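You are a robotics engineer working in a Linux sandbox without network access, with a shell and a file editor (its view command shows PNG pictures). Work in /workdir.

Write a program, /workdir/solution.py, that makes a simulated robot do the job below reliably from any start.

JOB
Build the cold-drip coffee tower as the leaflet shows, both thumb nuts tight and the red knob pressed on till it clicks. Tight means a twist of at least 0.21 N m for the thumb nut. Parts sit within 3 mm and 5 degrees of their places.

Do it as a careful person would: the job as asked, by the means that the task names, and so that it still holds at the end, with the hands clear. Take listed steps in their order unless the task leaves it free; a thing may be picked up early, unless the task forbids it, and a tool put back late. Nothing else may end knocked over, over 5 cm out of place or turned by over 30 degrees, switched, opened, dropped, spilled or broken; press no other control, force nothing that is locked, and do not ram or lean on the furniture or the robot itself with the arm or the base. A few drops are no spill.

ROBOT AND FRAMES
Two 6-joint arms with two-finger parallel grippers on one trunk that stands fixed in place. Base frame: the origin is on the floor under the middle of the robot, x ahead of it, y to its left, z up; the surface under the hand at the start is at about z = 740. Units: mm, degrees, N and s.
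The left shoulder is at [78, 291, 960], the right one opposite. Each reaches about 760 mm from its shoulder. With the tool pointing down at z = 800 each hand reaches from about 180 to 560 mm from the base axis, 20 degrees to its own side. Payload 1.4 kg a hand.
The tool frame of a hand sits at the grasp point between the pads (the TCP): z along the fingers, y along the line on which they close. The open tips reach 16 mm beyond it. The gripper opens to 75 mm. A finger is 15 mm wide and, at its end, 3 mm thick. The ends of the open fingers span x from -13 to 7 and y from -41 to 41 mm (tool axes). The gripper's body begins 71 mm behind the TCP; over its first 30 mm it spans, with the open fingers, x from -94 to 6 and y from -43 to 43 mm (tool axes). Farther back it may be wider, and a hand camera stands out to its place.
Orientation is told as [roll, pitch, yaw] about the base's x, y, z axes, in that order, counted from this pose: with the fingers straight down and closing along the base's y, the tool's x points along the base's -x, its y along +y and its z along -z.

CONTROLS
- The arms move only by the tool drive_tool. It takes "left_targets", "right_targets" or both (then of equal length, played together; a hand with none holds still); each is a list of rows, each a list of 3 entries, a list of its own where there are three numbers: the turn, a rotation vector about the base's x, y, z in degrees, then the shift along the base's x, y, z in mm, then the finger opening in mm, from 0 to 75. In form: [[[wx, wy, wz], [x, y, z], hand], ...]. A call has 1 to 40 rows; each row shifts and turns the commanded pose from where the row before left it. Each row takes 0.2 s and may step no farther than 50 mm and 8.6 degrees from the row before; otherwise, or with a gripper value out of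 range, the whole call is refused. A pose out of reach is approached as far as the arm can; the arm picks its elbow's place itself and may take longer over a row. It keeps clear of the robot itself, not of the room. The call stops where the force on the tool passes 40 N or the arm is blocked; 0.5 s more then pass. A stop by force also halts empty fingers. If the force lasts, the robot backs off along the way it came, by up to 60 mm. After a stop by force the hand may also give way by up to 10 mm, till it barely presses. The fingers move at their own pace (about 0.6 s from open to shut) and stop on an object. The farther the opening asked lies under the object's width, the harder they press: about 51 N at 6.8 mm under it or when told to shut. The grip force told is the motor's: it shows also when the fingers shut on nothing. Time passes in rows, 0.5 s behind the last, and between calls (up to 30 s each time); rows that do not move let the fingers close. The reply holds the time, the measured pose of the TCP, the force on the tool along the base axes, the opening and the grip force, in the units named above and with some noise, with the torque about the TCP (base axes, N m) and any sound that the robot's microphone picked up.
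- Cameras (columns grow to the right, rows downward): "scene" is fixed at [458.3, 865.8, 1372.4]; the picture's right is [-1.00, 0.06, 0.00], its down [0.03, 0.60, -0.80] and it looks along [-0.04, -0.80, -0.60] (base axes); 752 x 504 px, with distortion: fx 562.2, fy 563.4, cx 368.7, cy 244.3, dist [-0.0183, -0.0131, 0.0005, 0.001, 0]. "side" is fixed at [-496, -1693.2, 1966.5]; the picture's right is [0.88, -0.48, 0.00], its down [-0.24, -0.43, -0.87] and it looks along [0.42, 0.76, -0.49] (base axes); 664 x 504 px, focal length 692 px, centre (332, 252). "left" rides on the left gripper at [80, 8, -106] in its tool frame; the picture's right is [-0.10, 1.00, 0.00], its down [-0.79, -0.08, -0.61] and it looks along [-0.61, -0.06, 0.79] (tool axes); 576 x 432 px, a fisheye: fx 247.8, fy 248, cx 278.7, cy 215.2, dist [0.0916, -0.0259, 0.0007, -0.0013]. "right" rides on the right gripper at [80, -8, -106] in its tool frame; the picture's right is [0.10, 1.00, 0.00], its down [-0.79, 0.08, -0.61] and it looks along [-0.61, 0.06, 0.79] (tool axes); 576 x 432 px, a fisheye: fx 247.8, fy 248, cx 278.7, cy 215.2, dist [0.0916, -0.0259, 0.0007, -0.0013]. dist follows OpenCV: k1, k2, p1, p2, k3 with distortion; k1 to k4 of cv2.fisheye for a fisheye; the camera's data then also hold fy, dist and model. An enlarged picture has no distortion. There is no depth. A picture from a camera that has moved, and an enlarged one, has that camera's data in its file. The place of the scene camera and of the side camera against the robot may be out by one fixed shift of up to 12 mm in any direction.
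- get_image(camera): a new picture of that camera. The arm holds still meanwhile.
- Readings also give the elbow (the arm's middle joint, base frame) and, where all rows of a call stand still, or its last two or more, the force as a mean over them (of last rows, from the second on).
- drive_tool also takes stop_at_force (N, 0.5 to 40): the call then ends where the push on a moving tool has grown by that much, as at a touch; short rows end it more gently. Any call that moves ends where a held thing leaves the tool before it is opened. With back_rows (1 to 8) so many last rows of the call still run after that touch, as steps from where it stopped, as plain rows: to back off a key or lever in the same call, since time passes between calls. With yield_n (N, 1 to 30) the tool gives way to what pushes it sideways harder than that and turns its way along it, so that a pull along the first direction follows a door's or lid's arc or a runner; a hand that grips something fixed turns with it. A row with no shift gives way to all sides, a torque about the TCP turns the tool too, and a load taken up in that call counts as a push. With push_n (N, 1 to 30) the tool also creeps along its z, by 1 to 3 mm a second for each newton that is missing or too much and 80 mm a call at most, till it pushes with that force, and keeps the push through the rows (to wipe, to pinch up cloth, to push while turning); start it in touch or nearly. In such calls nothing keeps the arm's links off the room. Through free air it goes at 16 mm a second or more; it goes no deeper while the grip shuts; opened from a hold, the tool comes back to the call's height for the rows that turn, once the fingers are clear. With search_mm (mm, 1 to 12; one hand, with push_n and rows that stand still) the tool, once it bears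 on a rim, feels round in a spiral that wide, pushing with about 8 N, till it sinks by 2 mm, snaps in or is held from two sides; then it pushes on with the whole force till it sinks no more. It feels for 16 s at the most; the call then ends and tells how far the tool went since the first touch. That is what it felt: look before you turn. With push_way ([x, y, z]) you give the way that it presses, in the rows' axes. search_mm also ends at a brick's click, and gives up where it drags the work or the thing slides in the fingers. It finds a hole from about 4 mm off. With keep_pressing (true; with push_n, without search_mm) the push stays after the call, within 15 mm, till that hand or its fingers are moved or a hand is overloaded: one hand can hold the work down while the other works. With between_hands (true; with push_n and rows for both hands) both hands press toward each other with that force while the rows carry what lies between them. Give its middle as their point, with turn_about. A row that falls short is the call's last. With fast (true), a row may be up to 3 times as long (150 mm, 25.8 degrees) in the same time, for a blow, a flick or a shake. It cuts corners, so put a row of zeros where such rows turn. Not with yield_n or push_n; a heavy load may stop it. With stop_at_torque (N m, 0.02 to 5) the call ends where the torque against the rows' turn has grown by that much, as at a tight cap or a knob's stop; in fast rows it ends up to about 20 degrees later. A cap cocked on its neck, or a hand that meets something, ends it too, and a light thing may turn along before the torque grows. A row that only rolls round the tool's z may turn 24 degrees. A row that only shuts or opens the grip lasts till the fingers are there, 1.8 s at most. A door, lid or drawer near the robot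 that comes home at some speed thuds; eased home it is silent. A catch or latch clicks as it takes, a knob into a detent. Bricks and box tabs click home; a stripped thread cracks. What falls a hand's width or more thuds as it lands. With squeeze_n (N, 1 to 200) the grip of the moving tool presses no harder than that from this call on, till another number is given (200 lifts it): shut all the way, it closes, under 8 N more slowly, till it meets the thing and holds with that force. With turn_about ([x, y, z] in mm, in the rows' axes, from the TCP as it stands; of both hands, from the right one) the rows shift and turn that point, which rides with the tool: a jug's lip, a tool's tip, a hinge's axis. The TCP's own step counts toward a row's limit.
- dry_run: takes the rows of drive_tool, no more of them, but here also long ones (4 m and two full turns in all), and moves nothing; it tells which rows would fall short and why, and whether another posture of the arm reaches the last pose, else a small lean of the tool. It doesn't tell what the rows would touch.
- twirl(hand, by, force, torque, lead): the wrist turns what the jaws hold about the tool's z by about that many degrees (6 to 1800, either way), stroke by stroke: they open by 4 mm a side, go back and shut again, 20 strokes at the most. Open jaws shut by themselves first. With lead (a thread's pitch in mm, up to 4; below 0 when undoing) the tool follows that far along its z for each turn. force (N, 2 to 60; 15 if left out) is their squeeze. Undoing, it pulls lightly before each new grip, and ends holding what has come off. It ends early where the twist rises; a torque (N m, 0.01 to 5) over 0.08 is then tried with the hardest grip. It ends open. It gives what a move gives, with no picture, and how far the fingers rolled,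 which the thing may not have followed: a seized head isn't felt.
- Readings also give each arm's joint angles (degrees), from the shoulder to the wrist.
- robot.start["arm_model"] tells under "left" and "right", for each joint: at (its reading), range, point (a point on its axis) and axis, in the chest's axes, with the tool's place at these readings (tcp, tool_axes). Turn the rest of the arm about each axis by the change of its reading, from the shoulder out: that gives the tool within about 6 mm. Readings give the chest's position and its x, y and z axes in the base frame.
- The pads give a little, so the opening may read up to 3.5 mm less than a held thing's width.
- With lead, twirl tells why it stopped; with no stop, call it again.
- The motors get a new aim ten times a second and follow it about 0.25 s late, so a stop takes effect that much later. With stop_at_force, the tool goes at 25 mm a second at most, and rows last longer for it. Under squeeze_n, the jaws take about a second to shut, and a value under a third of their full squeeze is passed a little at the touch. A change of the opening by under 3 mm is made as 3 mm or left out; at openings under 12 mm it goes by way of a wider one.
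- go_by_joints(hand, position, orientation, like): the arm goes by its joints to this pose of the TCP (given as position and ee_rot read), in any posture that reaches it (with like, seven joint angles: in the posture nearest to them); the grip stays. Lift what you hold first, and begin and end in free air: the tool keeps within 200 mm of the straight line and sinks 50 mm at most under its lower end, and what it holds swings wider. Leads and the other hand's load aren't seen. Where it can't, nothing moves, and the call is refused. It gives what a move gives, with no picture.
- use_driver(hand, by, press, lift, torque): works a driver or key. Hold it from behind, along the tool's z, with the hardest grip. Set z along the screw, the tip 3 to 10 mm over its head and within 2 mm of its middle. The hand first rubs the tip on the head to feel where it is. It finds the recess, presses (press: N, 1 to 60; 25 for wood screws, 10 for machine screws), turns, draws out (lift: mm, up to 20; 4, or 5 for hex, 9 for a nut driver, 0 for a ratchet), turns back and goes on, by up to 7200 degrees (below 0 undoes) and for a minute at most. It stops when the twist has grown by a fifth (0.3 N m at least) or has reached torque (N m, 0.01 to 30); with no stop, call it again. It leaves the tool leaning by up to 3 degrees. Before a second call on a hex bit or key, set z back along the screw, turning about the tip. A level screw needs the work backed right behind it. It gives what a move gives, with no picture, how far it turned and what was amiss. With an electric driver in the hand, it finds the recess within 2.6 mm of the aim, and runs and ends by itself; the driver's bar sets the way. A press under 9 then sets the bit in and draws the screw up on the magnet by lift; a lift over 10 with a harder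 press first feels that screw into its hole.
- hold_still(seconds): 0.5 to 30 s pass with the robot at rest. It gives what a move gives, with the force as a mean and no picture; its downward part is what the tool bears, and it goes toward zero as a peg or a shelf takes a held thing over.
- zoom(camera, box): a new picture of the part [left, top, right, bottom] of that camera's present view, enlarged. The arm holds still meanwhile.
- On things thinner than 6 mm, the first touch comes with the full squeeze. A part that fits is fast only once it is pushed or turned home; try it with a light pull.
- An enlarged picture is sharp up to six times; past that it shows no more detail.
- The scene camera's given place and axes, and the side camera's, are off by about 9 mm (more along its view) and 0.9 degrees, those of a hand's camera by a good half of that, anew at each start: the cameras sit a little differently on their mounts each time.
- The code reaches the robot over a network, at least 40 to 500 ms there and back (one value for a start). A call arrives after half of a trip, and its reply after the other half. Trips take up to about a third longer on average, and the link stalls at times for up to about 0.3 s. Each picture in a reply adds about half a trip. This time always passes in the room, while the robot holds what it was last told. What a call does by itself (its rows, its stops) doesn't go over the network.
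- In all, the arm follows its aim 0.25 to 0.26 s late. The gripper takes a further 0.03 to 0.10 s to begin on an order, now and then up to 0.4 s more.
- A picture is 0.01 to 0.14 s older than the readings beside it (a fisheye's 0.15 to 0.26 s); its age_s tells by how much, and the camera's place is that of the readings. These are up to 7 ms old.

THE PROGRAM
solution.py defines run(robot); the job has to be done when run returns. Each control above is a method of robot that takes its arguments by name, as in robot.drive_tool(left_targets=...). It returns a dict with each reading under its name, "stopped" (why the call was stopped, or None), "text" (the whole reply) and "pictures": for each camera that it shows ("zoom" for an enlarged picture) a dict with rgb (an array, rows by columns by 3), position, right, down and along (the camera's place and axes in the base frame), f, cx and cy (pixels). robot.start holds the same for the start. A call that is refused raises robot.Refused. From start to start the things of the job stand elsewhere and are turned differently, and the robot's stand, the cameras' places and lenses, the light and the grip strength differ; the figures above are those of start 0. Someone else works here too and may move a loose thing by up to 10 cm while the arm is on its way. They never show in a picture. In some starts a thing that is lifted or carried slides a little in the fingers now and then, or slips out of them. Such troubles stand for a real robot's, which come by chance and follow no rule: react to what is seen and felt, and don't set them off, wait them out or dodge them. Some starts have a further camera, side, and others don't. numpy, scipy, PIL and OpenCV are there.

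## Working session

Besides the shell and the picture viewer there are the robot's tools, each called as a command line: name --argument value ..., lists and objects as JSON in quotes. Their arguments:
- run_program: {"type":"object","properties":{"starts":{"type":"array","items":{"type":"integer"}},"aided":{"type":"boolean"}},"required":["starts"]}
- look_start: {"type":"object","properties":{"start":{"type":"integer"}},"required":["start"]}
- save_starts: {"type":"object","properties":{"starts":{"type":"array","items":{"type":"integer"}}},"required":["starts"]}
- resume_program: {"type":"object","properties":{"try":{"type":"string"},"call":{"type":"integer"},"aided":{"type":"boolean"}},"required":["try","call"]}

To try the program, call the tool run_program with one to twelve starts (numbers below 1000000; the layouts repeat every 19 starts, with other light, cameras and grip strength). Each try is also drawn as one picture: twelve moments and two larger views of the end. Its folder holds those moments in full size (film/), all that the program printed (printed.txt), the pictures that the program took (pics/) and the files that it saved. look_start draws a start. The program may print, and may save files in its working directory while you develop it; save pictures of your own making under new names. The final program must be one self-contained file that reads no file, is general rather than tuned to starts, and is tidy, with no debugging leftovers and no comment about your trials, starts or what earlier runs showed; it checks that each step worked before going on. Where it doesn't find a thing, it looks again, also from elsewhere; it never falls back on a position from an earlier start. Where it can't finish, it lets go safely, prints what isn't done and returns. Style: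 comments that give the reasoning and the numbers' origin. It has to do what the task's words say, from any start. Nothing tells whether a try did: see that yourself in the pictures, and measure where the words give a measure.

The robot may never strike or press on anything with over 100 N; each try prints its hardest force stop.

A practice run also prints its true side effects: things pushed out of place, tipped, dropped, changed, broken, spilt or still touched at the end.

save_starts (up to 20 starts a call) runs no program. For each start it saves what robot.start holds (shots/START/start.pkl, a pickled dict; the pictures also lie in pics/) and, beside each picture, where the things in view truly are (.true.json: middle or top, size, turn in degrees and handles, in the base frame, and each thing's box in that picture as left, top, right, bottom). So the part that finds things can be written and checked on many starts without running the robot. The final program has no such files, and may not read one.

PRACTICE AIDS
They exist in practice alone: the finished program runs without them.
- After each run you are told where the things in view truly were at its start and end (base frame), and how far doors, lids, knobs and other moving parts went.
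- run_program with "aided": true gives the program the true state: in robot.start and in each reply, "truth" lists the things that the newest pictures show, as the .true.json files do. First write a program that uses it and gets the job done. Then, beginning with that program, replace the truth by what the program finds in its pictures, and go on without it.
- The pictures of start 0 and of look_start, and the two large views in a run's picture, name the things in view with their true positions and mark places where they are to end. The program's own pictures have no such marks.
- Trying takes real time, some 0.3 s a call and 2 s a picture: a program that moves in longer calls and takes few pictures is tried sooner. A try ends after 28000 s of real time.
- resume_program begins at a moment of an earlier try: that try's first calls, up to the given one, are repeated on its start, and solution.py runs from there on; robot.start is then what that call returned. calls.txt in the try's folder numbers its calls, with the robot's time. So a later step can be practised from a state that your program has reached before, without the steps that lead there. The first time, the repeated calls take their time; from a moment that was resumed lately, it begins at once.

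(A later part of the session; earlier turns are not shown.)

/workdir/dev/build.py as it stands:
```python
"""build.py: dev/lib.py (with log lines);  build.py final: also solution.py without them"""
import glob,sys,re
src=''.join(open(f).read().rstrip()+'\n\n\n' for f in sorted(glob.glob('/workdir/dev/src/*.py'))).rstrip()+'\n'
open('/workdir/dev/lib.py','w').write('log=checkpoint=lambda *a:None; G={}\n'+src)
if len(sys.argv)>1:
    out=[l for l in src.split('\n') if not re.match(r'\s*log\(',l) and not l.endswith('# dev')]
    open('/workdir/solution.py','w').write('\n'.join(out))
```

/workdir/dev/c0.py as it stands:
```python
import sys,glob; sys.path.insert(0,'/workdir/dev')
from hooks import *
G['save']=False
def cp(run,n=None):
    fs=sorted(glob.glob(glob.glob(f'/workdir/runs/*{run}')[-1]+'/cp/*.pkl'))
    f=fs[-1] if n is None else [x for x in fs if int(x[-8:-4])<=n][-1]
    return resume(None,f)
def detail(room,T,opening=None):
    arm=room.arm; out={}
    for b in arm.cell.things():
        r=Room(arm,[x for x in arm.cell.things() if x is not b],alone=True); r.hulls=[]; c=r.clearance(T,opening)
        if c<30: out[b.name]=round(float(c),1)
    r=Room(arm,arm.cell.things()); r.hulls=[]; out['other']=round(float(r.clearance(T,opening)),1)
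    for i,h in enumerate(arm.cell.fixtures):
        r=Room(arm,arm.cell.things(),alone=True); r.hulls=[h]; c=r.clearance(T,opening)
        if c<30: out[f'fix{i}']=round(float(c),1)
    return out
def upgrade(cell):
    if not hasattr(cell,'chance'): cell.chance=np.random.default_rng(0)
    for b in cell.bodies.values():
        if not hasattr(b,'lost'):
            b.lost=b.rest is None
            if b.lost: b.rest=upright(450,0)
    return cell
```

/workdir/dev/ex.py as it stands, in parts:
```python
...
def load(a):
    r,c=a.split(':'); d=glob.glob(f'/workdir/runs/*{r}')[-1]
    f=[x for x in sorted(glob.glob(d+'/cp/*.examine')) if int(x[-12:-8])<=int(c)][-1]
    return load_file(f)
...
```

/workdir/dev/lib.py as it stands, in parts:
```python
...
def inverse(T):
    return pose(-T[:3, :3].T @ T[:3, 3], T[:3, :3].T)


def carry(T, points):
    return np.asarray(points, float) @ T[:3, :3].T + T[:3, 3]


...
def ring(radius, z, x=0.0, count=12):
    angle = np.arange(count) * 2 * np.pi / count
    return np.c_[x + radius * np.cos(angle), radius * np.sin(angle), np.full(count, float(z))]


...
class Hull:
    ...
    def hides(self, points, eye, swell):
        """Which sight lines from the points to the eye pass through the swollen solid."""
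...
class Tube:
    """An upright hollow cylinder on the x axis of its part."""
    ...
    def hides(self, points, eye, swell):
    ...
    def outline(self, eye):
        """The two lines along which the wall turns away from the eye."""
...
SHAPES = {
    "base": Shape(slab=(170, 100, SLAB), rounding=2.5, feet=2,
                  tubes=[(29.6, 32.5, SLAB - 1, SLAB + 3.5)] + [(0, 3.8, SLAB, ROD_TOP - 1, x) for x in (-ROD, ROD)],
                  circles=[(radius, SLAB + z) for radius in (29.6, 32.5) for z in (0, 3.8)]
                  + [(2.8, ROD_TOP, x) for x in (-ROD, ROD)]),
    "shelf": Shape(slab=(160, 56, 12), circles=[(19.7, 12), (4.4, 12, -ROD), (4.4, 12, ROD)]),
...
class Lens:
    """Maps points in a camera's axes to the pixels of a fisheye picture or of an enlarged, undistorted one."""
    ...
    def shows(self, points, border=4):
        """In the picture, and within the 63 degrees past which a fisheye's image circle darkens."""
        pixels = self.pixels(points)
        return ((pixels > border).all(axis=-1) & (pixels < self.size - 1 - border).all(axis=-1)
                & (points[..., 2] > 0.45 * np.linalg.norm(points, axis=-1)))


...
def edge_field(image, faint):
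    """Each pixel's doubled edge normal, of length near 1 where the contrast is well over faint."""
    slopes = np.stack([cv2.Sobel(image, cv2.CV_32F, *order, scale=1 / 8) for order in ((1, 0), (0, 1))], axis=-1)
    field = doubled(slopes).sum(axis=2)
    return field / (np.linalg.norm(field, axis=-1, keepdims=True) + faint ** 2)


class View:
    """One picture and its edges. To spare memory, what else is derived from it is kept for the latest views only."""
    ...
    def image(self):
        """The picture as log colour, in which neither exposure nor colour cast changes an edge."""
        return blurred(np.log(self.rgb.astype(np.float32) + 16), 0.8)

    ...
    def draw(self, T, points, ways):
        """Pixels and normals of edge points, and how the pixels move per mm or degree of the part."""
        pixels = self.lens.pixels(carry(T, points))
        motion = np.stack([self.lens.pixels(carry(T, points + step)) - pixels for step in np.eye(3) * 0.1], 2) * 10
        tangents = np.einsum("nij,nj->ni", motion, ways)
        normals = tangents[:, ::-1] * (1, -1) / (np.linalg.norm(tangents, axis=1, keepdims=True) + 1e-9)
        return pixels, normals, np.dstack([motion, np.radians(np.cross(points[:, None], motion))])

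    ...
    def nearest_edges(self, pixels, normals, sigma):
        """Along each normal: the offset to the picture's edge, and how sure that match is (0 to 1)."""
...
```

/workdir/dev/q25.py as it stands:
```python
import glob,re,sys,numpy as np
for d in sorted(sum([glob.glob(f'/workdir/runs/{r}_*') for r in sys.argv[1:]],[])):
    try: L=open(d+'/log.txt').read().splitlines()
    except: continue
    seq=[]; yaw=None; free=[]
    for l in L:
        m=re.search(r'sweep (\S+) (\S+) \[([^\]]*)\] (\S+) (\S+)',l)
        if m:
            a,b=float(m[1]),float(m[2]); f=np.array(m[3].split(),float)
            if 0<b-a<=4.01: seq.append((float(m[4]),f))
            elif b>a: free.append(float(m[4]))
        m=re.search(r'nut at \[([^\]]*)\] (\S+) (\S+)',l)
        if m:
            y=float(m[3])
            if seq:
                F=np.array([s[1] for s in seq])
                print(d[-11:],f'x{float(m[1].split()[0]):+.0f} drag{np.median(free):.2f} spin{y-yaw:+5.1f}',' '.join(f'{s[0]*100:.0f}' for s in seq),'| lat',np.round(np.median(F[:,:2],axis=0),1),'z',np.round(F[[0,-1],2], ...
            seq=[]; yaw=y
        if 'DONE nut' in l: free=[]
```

```bash
cd /workdir; grep -n -E "^\[(7[4-9][0-9]|80[0-9]|81[0-9]) " runs/050_start98/log.txt | cut -c1-190 | head -120; python3 dev/q25.py 043 050 | cut -c1-170
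```

```text
961:[741 t1648 r1819] sweep 0 20 [-1.41  0.93  0.04] 0.05 26.9
962:[742 t1650 r1826] sweep 20 40 [-0.34 -0.6   0.04] 0.08 26.9
963:[743 t1652 r1833] sweep 40 60 [-1.4   0.09 -0.08] 0.05 26.9
964:[744 t1655 r1840] sweep 60 80 [-1.05 -0.79 -0.29] 0.02 26.9
965:[745 t1657 r1847] sweep 80 100 [-0.9  -0.63  0.87] 0.06 26.9
966:[746 t1660 r1853] sweep 100 120 [-0.78  0.08  0.81] 0.01 26.9
967:[747 t1662 r1860] sweep 120 140 [-0.43 -0.45  0.61] 0.05 26.9
968:[748 t1664 r1865] sweep 140 150 [ 0.54 -1.37  3.65] 0.06 26.9
969:[750 t1672 r1872] sweep 150 0 [ 1.04 -1.04  0.52] -0.05 37.7
970:[751 t1672 r1873]   v 225 R base ok q0.89 s0.7 n739 d[-0.3 -0.3 -0. ] [-0.   0.  -0.1]
971:[751 t1672 r1873]   v 225 R nut 1 ok q0.95 s0.8 n75 d[-0.  -0.1 -0.4] [ 0.1 -0.  -0. ]
972:[752 t1672 r1875]   v 226 L base ok q0.78 s1.1 n487 d[ 0.4 -1.3  0.2] [-0.1  0.   0.1]
973:[752 t1672 r1875]   v 226 L nut 1 ok q0.67 s2.9 n174 d[-0.4 -0.1 -0.1] [-0.  -0.2  0. ]
974:[752 t1672 r1875] nut at [ 61.5   -0.07 212.44] 1950 92.65702006466124
975:[755 t1680 r1886] sweep 0 20 [-0.36 -0.32  0.2 ] 0.02 26.5
976:[756 t1682 r1891] sweep 20 40 [ 0.22 -1.3   0.77] 0.05 26.5
977:[757 t1685 r1898] sweep 40 60 [ 0.28 -0.83  1.14] 0.01 26.5
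978:[758 t1687 r1904] sweep 60 80 [-0.7  -0.51 -0.02] 0.06 26.5
979:[759 t1690 r1910] sweep 80 100 [-1.4   0.35  0.71] 0.02 26.5
980:[760 t1692 r1917] sweep 100 120 [-0.74 -1.06  1.04] 0.06 26.5
981:[761 t1694 r1923] sweep 120 140 [ 1.41 -2.41  6.14] 0.03 26.5
982:[762 t1697 r1930] sweep 140 150 [ 0.53 -3.52  5.59] 0.06 26.5
983:[764 t1705 r1942] sweep 150 0 [ 1.04 -1.01  0.19] -0.03 38.4
984:[765 t1705 r1944]   v 227 R base ok q0.88 s1.5 n734 d[ 0.7 -0.4  0.3] [-0.1 -0.   0.4]
985:[765 t1705 r1944]   v 227 R nut 1 ok q0.93 s0.7 n77 d[-0.  -0.1 -0.2] [ 0.1 -0.1 -0. ]
986:[766 t1705 r1946]   v 228 L base ok q0.78 s1.0 n494 d[-0.1 -1.6  0.1] [-0.1  0.1  0.2]
987:[766 t1705 r1946]   v 228 L nut 1 ok q0.66 s3.5 n174 d[-0.6 -0.1  0. ] [-0.  -0.2  0. ]
988:[766 t1705 r1946] nut at [ 61.4   -0.14 212.06] 2100 93.00743436768754
989:[769 t1713 r1958] sweep 0 20 [-0.65  0.9   0.69] 0.05 26.2
990:[770 t1716 r1964] sweep 20 40 [-0.87 -0.55  0.32] 0.06 26.2
991:[771 t1718 r1971] sweep 40 60 [-0.75 -0.6   0.21] 0.03 26.2
992:[772 t1720 r1977] sweep 60 80 [-1.63 -0.43 -0.3 ] 0.06 26.2
993:[773 t1723 r1984] sweep 80 100 [-1.44 -0.42  0.37] 0.11 26.2
994:[774 t1725 r1990] sweep 100 120 [-0.44 -1.8   2.89] 0.16 26.2
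995:[776 t1733 r2000] sweep 120 0 [ 1.8  -1.23  0.7 ] 0.0 38.1
996:[777 t1733 r2002]   v 229 R base ok q0.81 s1.0 n743 d[-0.2  0.4 -0. ] [-0.   0.  -0.3]
997:[777 t1733 r2002]   v 229 R nut 1 ok q0.97 s1.8 n77 d[-0.  -0.3 -0.6] [ 0.1 -0.1 -0. ]
998:[778 t1733 r2003]   v 230 L base ok q0.76 s1.4 n487 d[ 0.5 -1.5  0.1] [-0.1  0.1  0.3]
999:[778 t1733 r2003]   v 230 L nut 1 ok q0.69 s3.6 n174 d[-0.6 -0.1  0.1] [ 0.  -0.2  0. ]
1000:[778 t1733 r2003] nut at [ 61.35  -0.29 211.74] 2220 92.77751164122006
1001:[781 t1741 r2014] sweep 0 4 [0.44 0.43 4.38] 0.14 26.2
1002:[782 t1744 r2022] sweep 4 8 [-0.12  0.01  3.26] 0.18 26.2
1003:[783 t1747 r2029] sweep 8 12 [ 0.16 -1.29  3.86] 0.12 26.2
1004:[784 t1750 r2035] sweep 12 16 [ 0.05 -1.34  3.11] 0.14 26.2
1005:[785 t1753 r2043] sweep 16 20 [-0.3  -1.62  2.  ] 0.13 26.2
1006:[786 t1756 r2050] sweep 20 24 [-1.45 -1.97  0.58] 0.19 26.2
1007:[787 t1760 r2058] sweep 24 28 [-1.45 -2.19  0.22] 0.13 26.2
1008:[788 t1762 r2063] sweep 28 32 [-1.   -2.34  1.6 ] 0.12 26.2
1009:[789 t1766 r2071] sweep 32 36 [-2.09 -2.1   0.02] 0.17 26.2
1010:[790 t1768 r2077] sweep 36 40 [-2.01 -2.52  0.29] 0.21 26.2
1011:[791 t1772 r2083] sweep 40 44 [-3.31 -1.33  0.38] 0.15 26.2
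1012:[792 t1775 r2090] sweep 44 48 [-2.38 -2.29  0.58] 0.14 26.2
1013:[793 t1778 r2097] sweep 48 52 [-2.88 -1.87 -0.15] 0.13 26.2
1014:[794 t1781 r2104] sweep 52 56 [-3.47 -2.16  0.18] 0.18 26.2
1015:[795 t1784 r2109] sweep 56 60 [-2.76 -2.03  0.59] 0.17 26.2
1016:[797 t1789 r2115] sweep 60 0 [ 1.57 -1.07  0.21] 0.0 38.1
1017:[798 t1789 r2116]   v 231 R base BAD q0.17 s2.7 n744 d[ 1.  -1.2  0.4] [-0.1 -0.  -0.8]
1018:[798 t1789 r2116]   v 231 R base BAD q0.18 s2.2 n744 d[10.4 -2.1  9.4] [-0.2 -1.4 -0.8]
1019:[798 t1789 r2117]   v 231 R base BAD q0.21 s2.4 n744 d[-17.    0.5 -12.2] [ 0.6  2.1 -0.9]
1020:[798 t1789 r2117]   v 231 R base ok q0.42 s3.4 n744 d[ 7.2 53.8  0.4] [-0.  -0.1  4.4]
1021:[798 t1789 r2117]   v 231 R base ok q0.52 s0.7 n630 d[ 1.5 -0.2 -0.5] [-0.  -0.  -4.9]
1022:[799 t1789 r2118]   v 232 L base BAD q0.16 s4.4 n475 d[ 5.3  8.  -1.9] [ 0.7 -0.6  0.1]
1023:[799 t1789 r2118]   v 232 L base BAD q0.18 s4.7 n475 d[-22.   25.6   5. ] [ 2.3  2.3 -1.2]
1024:[799 t1789 r2119]   v 232 L base BAD q0.19 s3.5 n475 d[-18.5  14.2   4. ] [0.6 1.3 2.9]
1025:[799 t1789 r2119]   v 232 L base BAD q0.18 s1.6 n475 d[-13.4  19.4   1.4] [ 1.2  0.2 -0.2]
1026:[799 t1789 r2119] nut at [ 62.   0. 212.] 2280 92.77751164122006
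1027:[800 t1793 r2120] twist [0.13 0.14 0.15] 212.0
1028:[802 t1797 r2124] TROUBLE fitting the nut is not on its rod
1029:[805 t1804 r2129]   v 233 R base BAD q0.13 s3.1 n1159 d[-7.4 -4.2 -1.7] [-0.2  0.5 -0.4]
1030:[805 t1804 r2129]   v 233 R base BAD q0.13 s3.9 n1159 d[-27.3  -3.8 -16.3] [-0.8  4.3  0.6]
1031:[805 t1804 r2129]   v 233 R base BAD q0.17 s3.0 n1159 d[-22.6  -4.  -17. ] [ 0.6  3.1 -1. ]
1032:[805 t1804 r2129]   v 233 R base BAD q0.16 s3.1 n1159 d[ -6.   -5.1 -16.8] [ 0.2  3.2 -2. ]
1033:[806 t1804 r2131]   v 234 L base BAD q0.16 s5.1 n381 d[-11.5  -5.5   1.8] [-0.5  1.   0.2]
1034:[806 t1804 r2131]   v 234 L base BAD q0.15 s2.1 n381 d[-18.4  -6.1   7.6] [-1.   2.1 -0.4]
1035:[806 t1804 r2131]   v 234 L base BAD q0.20 s4.4 n381 d[ 16.9 -11.2   5.4] [-0.5 -0.3 -3.8]
1036:[806 t1804 r2131]   v 234 L base BAD q0.09 s5.1 n381 d[ 83.5 -22.9  -1.6] [-1.1 -1.4 -5.3]
1037:[806 t1804 r2131] check False [0. 0. 0. 0. 0. 0.] [1.5 1.5 3.  3.  3.  1. ]
1038:[808 t1813 r2136]   v 235 R base BAD q0.12 s3.0 n1129 d[-0.5 10.1 -0.2] [ 1.1  0.1 -0.6]
1039:[808 t1813 r2136]   v 235 R base BAD q0.18 s5.2 n1129 d[-4.7 47.7 -0.2] [ 5.4  1.1 -1.2]
1040:[808 t1813 r2137]   v 235 R base BAD q0.27 s5.8 n1129 d[ 4.7 25.9 -1.2] [ 0.9 -0.1 11.1]
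1041:[808 t1813 r2137]   v 235 R base BAD q0.11 s5.1 n1129 d[24.3 52.2 13.1] [-1.4 -2.2 19.4]
1042:[809 t1813 r2138]   v 236 L base BAD q0.19 s5.1 n366 d[-11.5  -5.5   1.8] [-0.5  1.   0.2]
1043:[809 t1813 r2138]   v 236 L base BAD q0.16 s6.4 n366 d[ 20.  -16.2   6.2] [-4.  -2.1 -4.2]
1044:[809 t1813 r2138]   v 236 L base BAD q0.19 s5.6 n366 d[ 10.5 -10.1   5.2] [-3.6 -0.6 -8.2]
1045:[809 t1813 r2138]   v 236 L base BAD q0.20 s2.9 n366 d[13.7 -1.5 -1.7] [ -2.   -0.7 -13.7]
1046:[809 t1813 r2138] check False [0. 0. 0. 0. 0. 0.] [1.5 1.5 3.  3.  3.  1. ]
1047:[809 t1813 r2138] TROUBLE nut 1 the nut is not on its rod truth [([276.0, 50.0, 959.0], 23.0, 0)] base [([237.0, 2.0, 852.0], -130.0, 0)]
1048:[809 t1813 r2138] CP nut 1
1049:[812 t1828 r2147] sighting nut 1 [223.1   8.4 754. ] 90 0.22
1050:[816 t1836 r2154] examine nut 1 [222.13  -5.8  754.  ] 90 [(0.23, 145, 1.0, 1.0), (0.23, 136, 1.0, 3.6)]
1051:[816 t1836 r2154] examine nut 1 [225.52   1.28 754.  ] 90 [(0.4, 163, 1.0, 6.6), (0.49, 152, 1.0, 2.8)]
1052:[816 t1836 r2154] examine nut 1 [211.18   8.49 754.  ] 90 [(0.24, 179, 1.0, 1.0), (0.3, 177, 1.0, 3.5)]
1053:[816 t1836 r2154] examine nut 1 [207.79   4.42 754.  ] 90 [(0.4, 156, 1.0, 4.6), (0.42, 160, 1.0, 2.6)]
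1054:[818 t1841 r2158] sighting nut 1 [314.24  69.97 772.  ] 90 0.14
043_start32 x+62 drag0.04 spin -0.1 13 22 25 30 35 | lat [-1.7  0.4] z [0.4 0.4]
043_start32 x-62 drag0.05 spin -0.1 19 28 28 38 | lat [ 1.1 -0.5] z [3.4 6.7]
043_start38 x+62 drag0.05 spin -0.1 12 31 34 | lat [-1.  -0.1] z [0.7 1.6]
043_start38 x-62 drag0.05 spin -0.0 13 24 25 32 37 | lat [-1.1 -1. ] z [3.3 2.8]
043_start42 x+62 drag0.04 spin -0.1 14 18 20 27 25 33 | lat [-1.1  1.1] z [1.7 0.5]
043_start42 x-62 drag0.05 spin +0.0 23 26 29 33 | lat [-0.1 -1.7] z [0.2 0.3]
043_start43 x+62 drag0.06 spin -0.1 14 21 17 27 31 28 33 | lat [-0.3  0.8] z [2.9 1.4]
043_start43 x-62 drag0.05 spin +0.1 12 13 17 22 26 26 34 35 | lat [ 0.3 -0.3] z [1.6 7.1]
043_start44 x+62 drag0.05 spin -1.2 13 14 15 24 27 30 35 | lat [-1.   0.9] z [3.5 0. ]
043_start44 x-62 drag0.06 spin -0.1 17 20 25 27 34 35 | lat [ 1.3 -0.6] z [1.4 0.3]
043_start48 x+62 drag0.05 spin -0.4 13 12 20 24 27 27 32 37 | lat [-0.5  0.6] z [2.8 1.2]
043_start48 x-62 drag0.05 spin -0.1 32 50 | lat [ 0.  -1.8] z [1.7 0.7]
043_start50 x+62 drag0.04 spin -1.1 21 19 22 25 29 31 | lat [-1.8  0.7] z [0.2 0.1]
043_start50 x-62 drag0.04 spin -0.1 26 30 31 | lat [ 0.4 -1.5] z [2.3 0.2]
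043_start54 x+62 drag0.04 spin -0.1 20 27 26 39 | lat [-0.2  0.9] z [4.  1.1]
043_start54 x-62 drag0.05 spin -0.1 12 13 13 22 21 26 35 42 | lat [ 0.  -0.4] z [1.4 4.5]
043_start58 x+62 drag0.05 spin -0.3 17 19 26 24 34 37 | lat [-2.3  1.1] z [2.7 1.7]
043_start58 x-62 drag0.05 spin +0.0 17 27 25 32 42 | lat [-0.7 -1.4] z [2.4 0.6]
050_start89 x+62 drag0.05 spin -0.3 24 32 41 | lat [-2.1  0.7] z [3.2 2.6]
050_start89 x-62 drag0.05 spin +0.0 19 23 32 38 | lat [-0.6 -0. ] z [5.  4.9]
050_start90 x+62 drag0.04 spin -0.4 23 28 30 34 | lat [-1.8  1. ] z [2.  5.3]
050_start90 x-62 drag0.04 spin -0.1 24 24 33 38 | lat [ 0.4 -1. ] z [5.7 2.9]
050_start91 x+62 drag0.04 spin -0.1 15 20 28 32 | lat [-1.1  0.2] z [0.9 0.5]
050_start91 x-62 drag0.04 spin +0.0 23 24 25 32 26 38 | lat [ 0.3 -1.1] z [4.  3.4]
050_start92 x+62 drag0.05 spin -0.4 14 21 18 22 23 36 38 | lat [-0.   0.6] z [3.1 1.4]
050_start92 x-62 drag0.06 spin -0.0 32 39 | lat [-0.3  0.5] z [5.6 0.6]
050_start93 x+62 drag0.05 spin -0.7 18 20 20 26 27 30 | lat [-1.1  1.2] z [0.  0.3]
050_start93 x+62 drag0.05 spin -1.1 27 37 | lat [-0.8  1.6] z [0.4 0.3]
050_start93 x-62 drag0.04 spin -0.1 14 19 18 29 33 | lat [ 0.6 -1.8] z [5.7 3.5]
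050_start94 x+62 drag0.04 spin -1.4 10 21 26 27 30 33 | lat [-2.2  0.3] z [0.7 0.2]
050_start94 x-62 drag0.05 spin -0.1 21 20 27 31 33 | lat [ 1.  -0.5] z [1.8 3.1]
050_start96 x+62 drag0.06 spin -0.1 31 33 | lat [-0.4  0.2] z [0.  3.6]
050_start96 x-62 drag0.05 spin -0.0 16 19 22 29 27 28 | lat [-1. -2.] z [3.5 3.8]
050_start96 x-62 drag0.05 spin -0.1 38 | lat [ 0.4 -0.2] z [5. 5.]
050_start97 x+62 drag0.05 spin -0.8 15 19 16 19 24 32 33 | lat [0.2 0.4] z [4.  3.1]
050_start97 x-62 drag0.05 spin -0.0 27 36 | lat [ 1.  -0.9] z [3.2 0. ]
050_start98 x+62 drag0.05 spin +0.0 14 18 12 14 13 19 13 12 17 21 15 14 13 18 17 | lat [-1.4 -2. ] z [4.4 0.6]
```

```bash
cd /workdir; grep -n -E "^\[(11[5-9]|12[0-9]|13[0-9]|14[0-2]) " runs/050_start95/log.txt | cut -c1-170 | head -80; sed -n 100,186p dev/src/10_geometry.py; python3 dev/sv.py 050_start95 55-60
```

```text
72:[116 t225 r262]   v 53 L long 2 ok q0.90 s0.7 n46 d[-1.4  2.3  0.8] [ 0.1 -0.  -0.3]
73:[119 t229 r265]   v 54 L long 2 ok q1.00 s0.6 n129 d[-0.5 -1.  -0.3] [-0.1  0.1  0.1]
74:[120 t231 r266] take miss [-0.52  0.4  -7.33]
75:[121 t233 r267] take miss [ 0.66  0.6  -0.  ]
76:[122 t235 r269] closed 16.0 [-0.25  0.61  0.61 -0.25 -0.55  0.02]
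77:[126 t248 r284]   v 55 R base ok q0.69 s2.1 n136 d[ 3.1  5.3 -1.7] [ 0.4 -0.4  0.2]
78:[126 t248 r284]   v 55 R base ok q0.75 s2.6 n136 d[  2.5   9.3 -11.3] [ 1.6 -0.2 -0.4]
79:[126 t248 r284]   v 55 R base ok q0.78 s0.7 n109 d[-0.   0.9 -0.3] [ 0.3 -0.1  0. ]
80:[126 t248 r284]   v 55 R long 2 ok q0.97 s2.2 n69 d[-2.4 -3.4  8.1] [ 0.4  0.3 -0. ]
81:[127 t248 r286]   v 56 L base ok q0.82 s2.0 n74 d[-1.3 -2.5  2.5] [-0.6  0.3  0. ]
82:[127 t248 r286]   v 56 L long 2 ok q0.78 s1.8 n102 d[ 0.6  1.4 -0.7] [-0.1 -0.1 -0. ]
83:[127 t248 r286] inspect [ 3.99  4.14 29.43] lean 0.5 yaw -66.7
84:[127 t248 r286] slid? [8.7 1.3] 8.1 8.2 False
85:[130 t252 r291]   v 57 R base ok q0.84 s0.6 n143 d[-0.1 -0.1 -0. ] [-0.   0.  -0.3]
86:[130 t252 r291]   v 57 R long 2 ok q0.97 s2.0 n70 d[-0.7 -2.   1.3] [-1.5  0.8 -0. ]
87:[131 t252 r292]   v 58 L base ok q0.66 s3.4 n46 d[ 2.4 -2.3 -1. ] [-0.1 -0.2  0.5]
88:[131 t252 r292]   v 58 L base ok q0.71 s1.6 n46 d[ 7.6 -3.2 -2.4] [-0.3 -0.7  0.7]
89:[131 t252 r292]   v 58 L base ok q0.62 s2.0 n49 d[ 8.  -0.5 -8.9] [-0.  -1.2  0.4]
90:[131 t252 r292]   v 58 L base ok q0.79 s2.1 n46 d[ 8.7 -7.7 -1.8] [-0.5 -0.6  4.1]
91:[131 t252 r292]   v 58 L base ok q0.70 s2.2 n84 d[ 6.6  5.8 -9.3] [ 0.9 -1.1 -2.6]
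92:[131 t252 r292]   v 58 L base ok q0.44 s3.6 n46 d[57.  -0.3 -5.3] [-0.3 -0.8  3.6]
93:[131 t252 r292]   v 58 L base ok q0.62 s0.7 n66 d[ 9.5  2.4 -2.2] [ 0.7 -0.4  0.8]
94:[131 t252 r293]   v 58 L long 2 ok q0.80 s2.3 n108 d[ 0.4  0.5 -0.4] [ 0.  -0.1 -0. ]
95:[131 t252 r293] inspect [-4.35 -4.96 11.02] lean 0.5 yaw -69.0
96:[134 t256 r297]   v 59 R base ok q0.80 s0.8 n146 d[0.2 0.1 0. ] [-0.  -0.  -0.3]
97:[134 t256 r297]   v 59 R long 2 ok q0.96 s1.6 n71 d[-0.6 -1.4  0.8] [-1.3  0.7 -0. ]
98:[135 t256 r299]   v 60 L base BAD q0.76 s6.5 n46 d[ 3.2 -3.9 -1.4] [-0.1 -0.4  1.7]
99:[135 t256 r299]   v 60 L base ok q0.77 s2.5 n46 d[ 8.8 -3.9 -0.5] [-0.1 -0.9  1.8]
100:[135 t256 r299]   v 60 L base ok q0.70 s1.5 n69 d[ 0.5  1.6 -1.8] [ 0.3  0.1 -0.4]
101:[135 t256 r299]   v 60 L base ok q0.79 s1.4 n46 d[ 7.2 -4.7  0.3] [-0.3 -0.3  1.8]
102:[135 t256 r299]   v 60 L base ok q0.50 s3.4 n70 d[  7.2  15.5 -11.1] [ 3.  -1.1 -4. ]
103:[135 t256 r299]   v 60 L base ok q0.80 s1.1 n46 d[ 8.8 -9.6 -0.8] [-0.6 -0.1  5.2]
104:[135 t256 r299]   v 60 L base ok q0.45 s2.6 n105 d[40.9  8.6 -7.5] [ 1.1 -1.  -2.9]
105:[135 t256 r299]   v 60 L long 2 ok q0.72 s3.4 n108 d[0.2 0.2 1.1] [ 0.2 -0.2 -0.1]
106:[135 t256 r299]   v 60 L long 2 ok q0.79 s3.2 n108 d[ -1.3  -3.2 -10.6] [-3.   1.3 -0.1]
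107:[135 t256 r299]   v 60 L long 2 ok q0.91 s3.1 n120 d[ 1.2  2.4 -0.4] [ 2.2 -1.1 -0.1]
108:[135 t256 r299] inspect [-4.1  -9.34  0.55] lean 0.2 yaw -70.0
109:[138 t259 r303]   v 61 R base BAD q0.20 s2.5 n158 d[-1.1  1.5 -0.2] [0.  0.1 0. ]
110:[138 t259 r303]   v 61 R base ok q0.73 s4.7 n158 d[13.4 -3.6 -1.5] [-1.   0.1  1.4]
111:[138 t259 r303]   v 61 R base ok q0.78 s2.0 n166 d[-0.6 -1.8 -4.8] [-0.2  0.4 -0.2]
112:[138 t259 r303]   v 61 R long 2 BAD q0.52 s6.3 n71 d[ 2.8 10.8 -1.8] [ 1.6 -0.9 -0.3]
113:[138 t259 r304]   v 61 R long 2 ok q0.95 s3.7 n71 d[ 2.4  9.3 14.5] [-1.   0.6 -0.2]
114:[138 t259 r304]   v 61 R long 2 ok q0.87 s0.6 n93 d[0.8 0.  0.6] [-0.1  0.  -0. ]
115:[139 t259 r305]   v 62 L base ok q0.56 s3.9 n53 d[ 4.5  1.6 -1.7] [ 0.2 -0.2 -0.1]
116:[139 t259 r305]   v 62 L base ok q0.65 s4.5 n53 d[ 13.3  -1.7 -10.5] [-1.1 -1.5 -1.3]
117:[139 t259 r305]   v 62 L base BAD q0.50 s7.2 n59 d[-23.5  38.5   3. ] [ 1.5  2.2 -7.4]
118:[139 t259 r305]   v 62 L base ok q0.57 s4.3 n53 d[ 16.3 -12.1  -9.6] [-1.7 -1.5  6.4]
119:[139 t259 r305]   v 62 L base BAD q0.48 s5.1 n112 d[ -5.8  16.8 -11.1] [ 1.8 -0.6 -8.6]
120:[139 t259 r305]   v 62 L base ok q0.38 s3.6 n53 d[-29.2  35.4  -2. ] [ -0.7  -0.  -13.2]
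121:[139 t259 r305]   v 62 L base ok q0.83 s4.4 n124 d[-60.8  -0.9  -6.6] [ 0.2 -0.7  2.3]
122:[139 t259 r305]   v 62 L long 2 ok q0.49 s3.7 n92 d[-1.3 -3.4  0.1] [ 0.3 -0.2 -0.2]
123:[139 t259 r305]   v 62 L long 2 ok q0.71 s2.2 n92 d[ -5.6 -13.6  -7.7] [-8.2  3.5 -0.2]
124:[139 t259 r305]   v 62 L long 2 ok q0.75 s1.1 n114 d[-0.1 -0.2 -0.3] [ 0.2 -0.  -0.3]
125:[139 t259 r305]   v 62 L long 2 ok q0.74 s2.1 n92 d[-3.9 -9.4  9.8] [ 0.6 -0.3 -0.2]
126:[139 t259 r305]   v 62 L long 2 ok q0.76 s1.7 n85 d[ 0.5  0.9 -1.5] [ 1.7 -0.8 -0.1]
127:[139 t259 r305] inspect [ 37.07 106.78   7.53] lean 12.0 yaw -55.3
128:[140 t268 r314] centre [ 7.33 11.79  7.58]
129:[141 t271 r316] centre [2.35 3.44 1.47]
130:[142 t272 r318] centre [ 2.49  4.15 -2.57]
    return rot((0, 0, heading)) @ rot((0, -tilt, 0)) @ DOWN


def rectangle(x0, x1, y0, y1, *heights):
    return [(x, y, z) for z in heights for x, y in ((x0, y0), (x1, y0), (x1, y1), (x0, y1))]


def ring(radius, z, x=0.0, count=12):
    angle = np.arange(count) * 2 * np.pi / count
    return np.c_[x + radius * np.cos(angle), radius * np.sin(angle), np.full(count, float(z))]


def slab_distance(size, T, points):
    """How far points (x, y) lie outside a level rectangle at the pose T."""
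    local = np.abs((points - T[:2, 3]) @ T[:2, :2])
    return np.linalg.norm(np.maximum(local - np.divide(size[:2], 2), 0), axis=-1)


class Hull:
    """A convex solid, kept as its bounding planes."""

    def __init__(self, corners):
        self.hull = ConvexHull(corners)
        self.planes = np.unique(self.hull.equations.round(5), axis=0)

    def skin(self, step):
        """Its corners, and points about step mm apart on the edges of its triangles."""
        corners = self.hull.points
        points = list(corners[self.hull.vertices])
        for i, j in {tuple(sorted(pair)) for face in self.hull.simplices for pair in itertools.combinations(face, 2)}:
            for point in np.linspace(corners[i], corners[j], int(np.linalg.norm(corners[i] - corners[j]) / step) + 2):
                if cdist([point], points).min() > 0.7 * step:
                    points.append(point)
        return np.array(points)

    def distance(self, points):
        """Negative inside; never more than the true distance outside."""
        return (points @ self.planes[:, :3].T + self.planes[:, 3]).max(axis=-1)

    def hides(self, points, eye, swell):
        """Which sight lines from the points to the eye pass through the swollen solid."""
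        start = points @ self.planes[:, :3].T + self.planes[:, 3] - swell
        slope = (eye - points) @ self.planes[:, :3].T
        slope[np.abs(slope) < 1e-9] = 1e-9
        enter = np.where(slope < 0, -start / slope, 0).max(axis=1)
        leave = np.where(slope > 0, -start / slope, 1).min(axis=1)
        return np.maximum(enter, 0) < np.minimum(leave, 1)


class Tube:
    """An upright hollow cylinder on the x axis of its part."""

    def __init__(self, bore, radius, z0, z1, x=0.0):
        self.bore, self.radius, self.z0, self.z1, self.x = bore, radius, z0, z1, x
        self.middle = (z0 + z1) / 2

    def hides(self, points, eye, swell):
        way = eye - points
        way[np.abs(way) < 1e-9] = 1e-9
        ends = (np.array([[self.z0 - swell], [self.z1 + swell]]) - points[:, 2]) / way[:, 2]
        first, last = np.maximum(ends.min(axis=0), 0), np.minimum(ends.max(axis=0), 1)
        start, way = points[:, :2] - (self.x, 0), way[:, :2]
        nearest = np.clip(-(start * way).sum(axis=1) / (way * way).sum(axis=1), first, last)
        reach = [np.linalg.norm(start + t[:, None] * way, axis=1) for t in (nearest, first, last)]
        return ((first < last) & (reach[0] < self.radius + swell)
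                & (np.maximum(reach[1], reach[2]) > self.bore - swell))

    def outline(self, eye):
        """The two lines along which the wall turns away from the eye."""
        across = eye[:2] - (self.x, 0)
        distance = np.linalg.norm(across)
        if self.z1 - self.z0 < 5 or distance < self.radius + 1:
            return []
        angles = np.arctan2(across[1], across[0]) + np.arccos(self.radius / distance) * np.array([1, -1])
        feet = np.c_[self.x + self.radius * np.cos(angles), self.radius * np.sin(angles)]
        return [((*foot, self.z0 + 1), (*foot, self.z1 - 1)) for foot in feet]

    def balls(self):
        """Balls that stand for the solid in clearance checks."""
        if self.radius < 10:
            heights = np.linspace(self.z0 + 2, self.z1 - 2, int((self.z1 - self.z0) / 6) + 2)
            return np.array([(self.x, 0, z, self.radius) for z in heights])
        heights = np.linspace(self.z0, self.z1, int((self.z1 - self.z0) / 10) + 2)
        points = [ring(self.radius, z, self.x, int(self.radius * 0.8)) for z in heights]
        points += [ring(r, self.z1, self.x, int(r * 0.7) + 1) for r in np.arange(self.radius - 9, self.bore, -9)]
        return np.pad(np.vstack(points), ((0, 0), (0, 1)))
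```

View /workdir/pics/m.png

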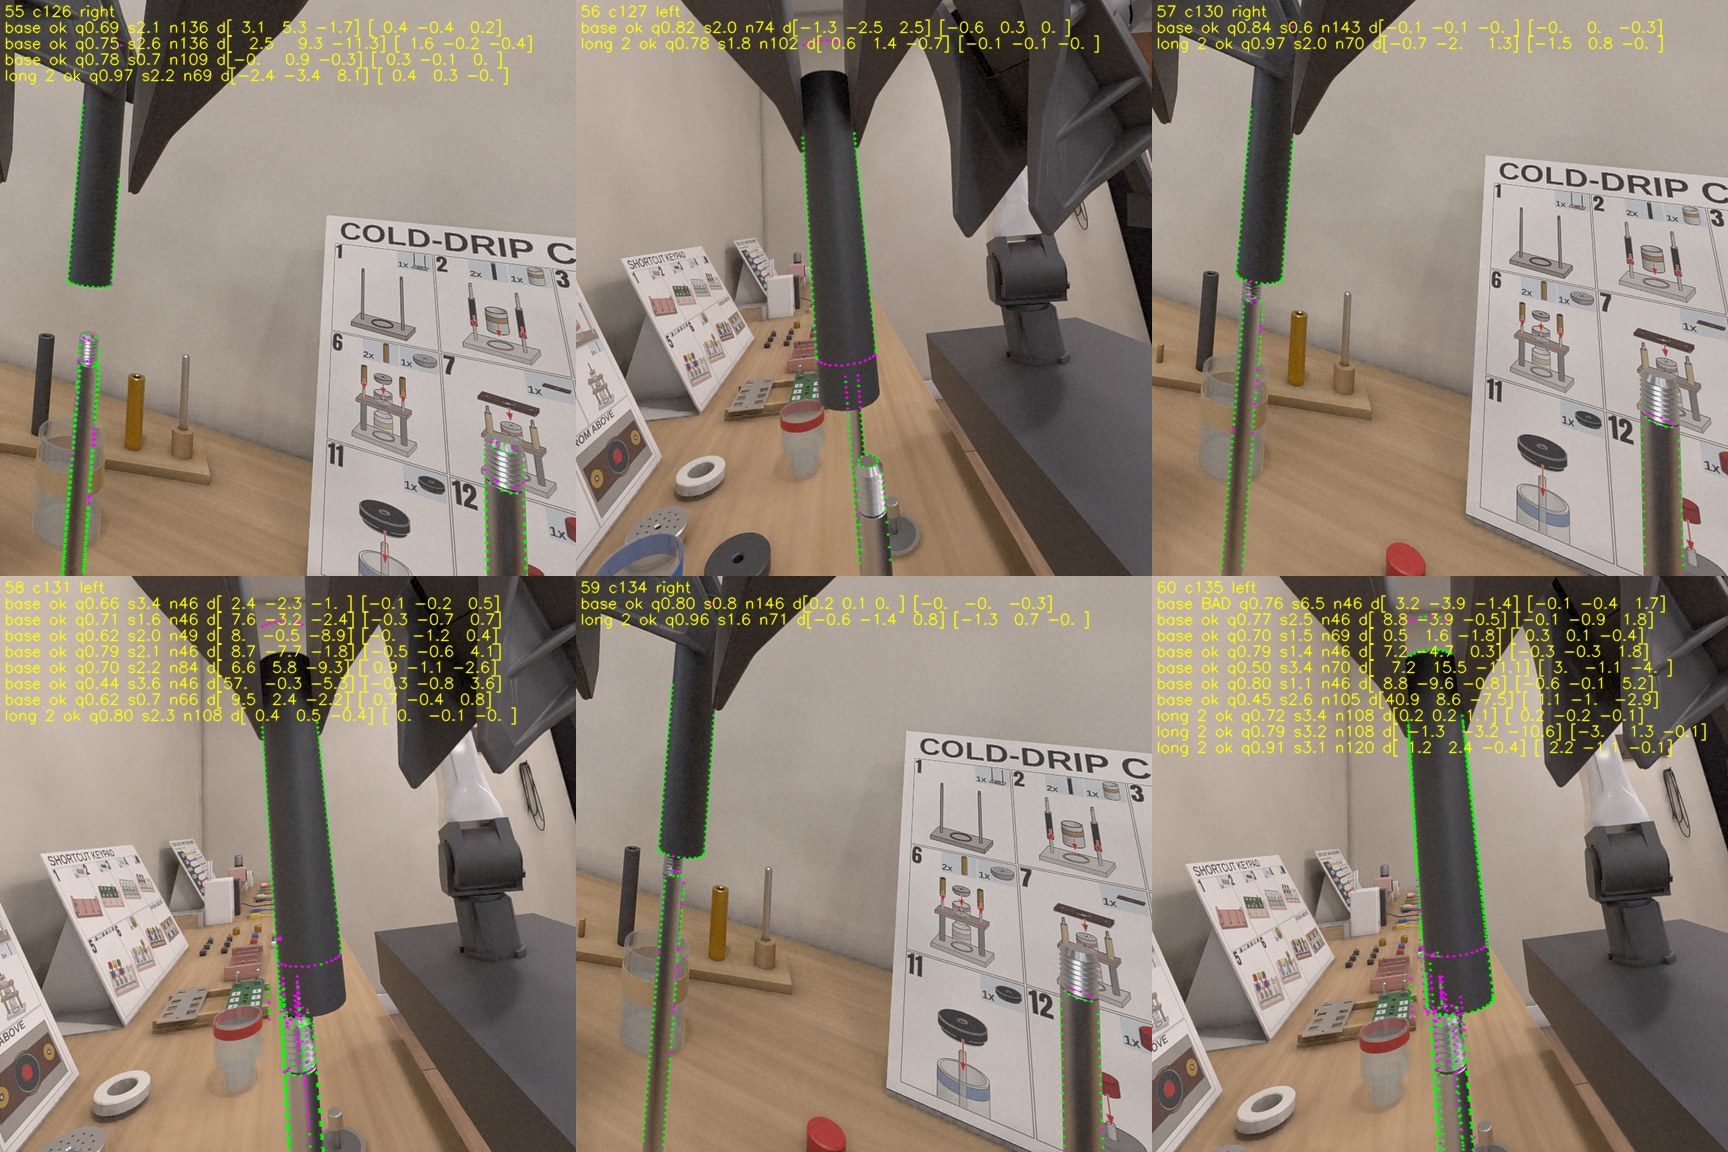

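```bash
cd /workdir/dev; python3 build.py; cat > q26.py <<'E'
from c0 import *
import glob
class Cam: parent=None
res={}
def pts_ring(r,z,x,eye,step):
    n=int(max(10,2*np.pi*r/step)); P=ring(r,z,x,count=n); W=np.cross((0,0,1),ring(1,0,count=n))
    k=~SHAPES['base'].hides(P,eye,-.15); return P[k],W[k]
def pts_out(r,z0,z1,x,eye,step):
    P=[];W=[]
    for a,b in Tube(0,r,z0-1,z1+1,x).outline(eye):
        n=int(max(2,(z1-z0)/step)); P.append(np.array(a)+np.outer((np.arange(n)+.5)/n,np.subtract(b,a))); W.append(np.tile((0,0,1.),(n,1)))
    return np.vstack(P),np.vstack(W)
for f in sorted(glob.glob('/workdir/runs/050_*/v/*.pkl'))[::3]:
    s=pickle.load(open(f,'rb'))
    if 'base' not in s['bodies'] or s['picture'].get('model')=='fisheye': continue
    B=s['bodies']['base']; T=inverse(s['pose'])@B; eye=carry(inverse(B),s['pose'][:3,3]); L=Lens(s['picture'])
    v=None
    for x in(-62,62):
        tip=np.array([[x,0,224.],[x,0,212.5],[x,0,205]])
        if not L.shows(carry(T,tip)).all(): continue
        hid=False
        for n,P in s['bodies'].items():
            if n=='base': continue
            sh=SHAPES[n.split()[0]]; bk=inverse(P)
            if sh.hides(carry(bk@B,tip[:2]),carry(bk,s['pose'][:3,3]),1.5).any() or (n.split()[0] in('nut','long','short') and np.linalg.norm(P[:3,3]-carry(B,tip[0]))<25): hid=True
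        if hid: continue
        if v is None:
            v=View.__new__(View); v.lens=L; v.rgb=s['picture']['rgb']; v.field=edge_field(v.image(),v.FAINT)
        dist=np.linalg.norm(carry(T,tip[0])); step=np.clip(5*dist/L.focal[0],1,4)
        bare=not any(n.startswith('shelf') and P[2,3]>B[2,3]+195 and P[2,3]<B[2,3]+215 for n,P in s['bodies'].items())
        sets={'tip':pts_ring(2.8,224,x,eye,step),'thread':pts_out(3.8,213,222,x,eye,step)}
        for r in(3.4,3.6,4.0): sets[f'thread{r}']=pts_out(r,213,222,x,eye,step)
        if bare:
            sets['plain']=pts_out(3.8,202,212,x,eye,step)
            for z in(211,211.5,212,212.5,213,213.5,205): sets[f'ring{z}']=pts_ring(3.9,z,x,eye,step)
        for k,(P,W) in sets.items():
            px,n,_=v.draw(T,P,W); off,sure=v.nearest_edges(px,n,.8)
            res.setdefault((k,'near' if dist<140 else 'far'),[]).append(sure.mean())
for k in sorted(res): print(k,len(res[k]),np.round(np.percentile(res[k],[10,25,50,75]),2),np.mean(res[k]).round(2))
E
time PYTHONPATH=.:$PYTHONPATH python3 q26.py
```

```text
('plain', 'far') 193 [0.43 0.67 0.88 1.  ] 0.8
('plain', 'near') 10 [0.41 0.53 0.74 0.86] 0.68
('ring205', 'far') 193 [0.   0.09 0.2  0.29] 0.19
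('ring205', 'near') 10 [0.06 0.14 0.17 0.26] 0.18
('ring211', 'far') 193 [0.   0.08 0.21 0.29] 0.19
('ring211', 'near') 10 [0.06 0.15 0.22 0.28] 0.22
('ring211.5', 'far') 193 [0.01 0.08 0.18 0.28] 0.18
('ring211.5', 'near') 10 [0.06 0.15 0.21 0.56] 0.33
('ring212', 'far') 193 [0.04 0.09 0.19 0.3 ] 0.2
('ring212', 'near') 10 [0.07 0.16 0.24 0.54] 0.36
('ring212.5', 'far') 193 [0.1  0.21 0.36 0.54] 0.38
('ring212.5', 'near') 10 [0.2  0.27 0.36 0.55] 0.4
('ring213', 'far') 193 [0.17 0.31 0.54 0.7 ] 0.51
('ring213', 'near') 10 [0.25 0.31 0.55 0.77] 0.54
('ring213.5', 'far') 193 [0.17 0.29 0.5  0.65] 0.48
('ring213.5', 'near') 10 [0.15 0.19 0.3  0.74] 0.44
('thread', 'far') 193 [0.22 0.47 0.7  0.92] 0.66
('thread', 'near') 10 [0.24 0.4  0.53 0.65] 0.52
('thread3.4', 'far') 193 [0.15 0.29 0.58 0.8 ] 0.56
('thread3.4', 'near') 10 [0.2  0.22 0.29 0.48] 0.4
('thread3.6', 'far') 193 [0.23 0.46 0.64 0.88] 0.64
('thread3.6', 'near') 10 [0.22 0.26 0.36 0.49] 0.41
('thread4.0', 'far') 193 [0.15 0.33 0.58 0.84] 0.58
('thread4.0', 'near') 10 [0.08 0.3  0.62 0.79] 0.53
('tip', 'far') 193 [0.12 0.31 0.52 0.69] 0.5
('tip', 'near') 10 [0.13 0.29 0.51 0.58] 0.45
real	0m11.182s
user	0m8.231s
sys	0m0.565s
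```

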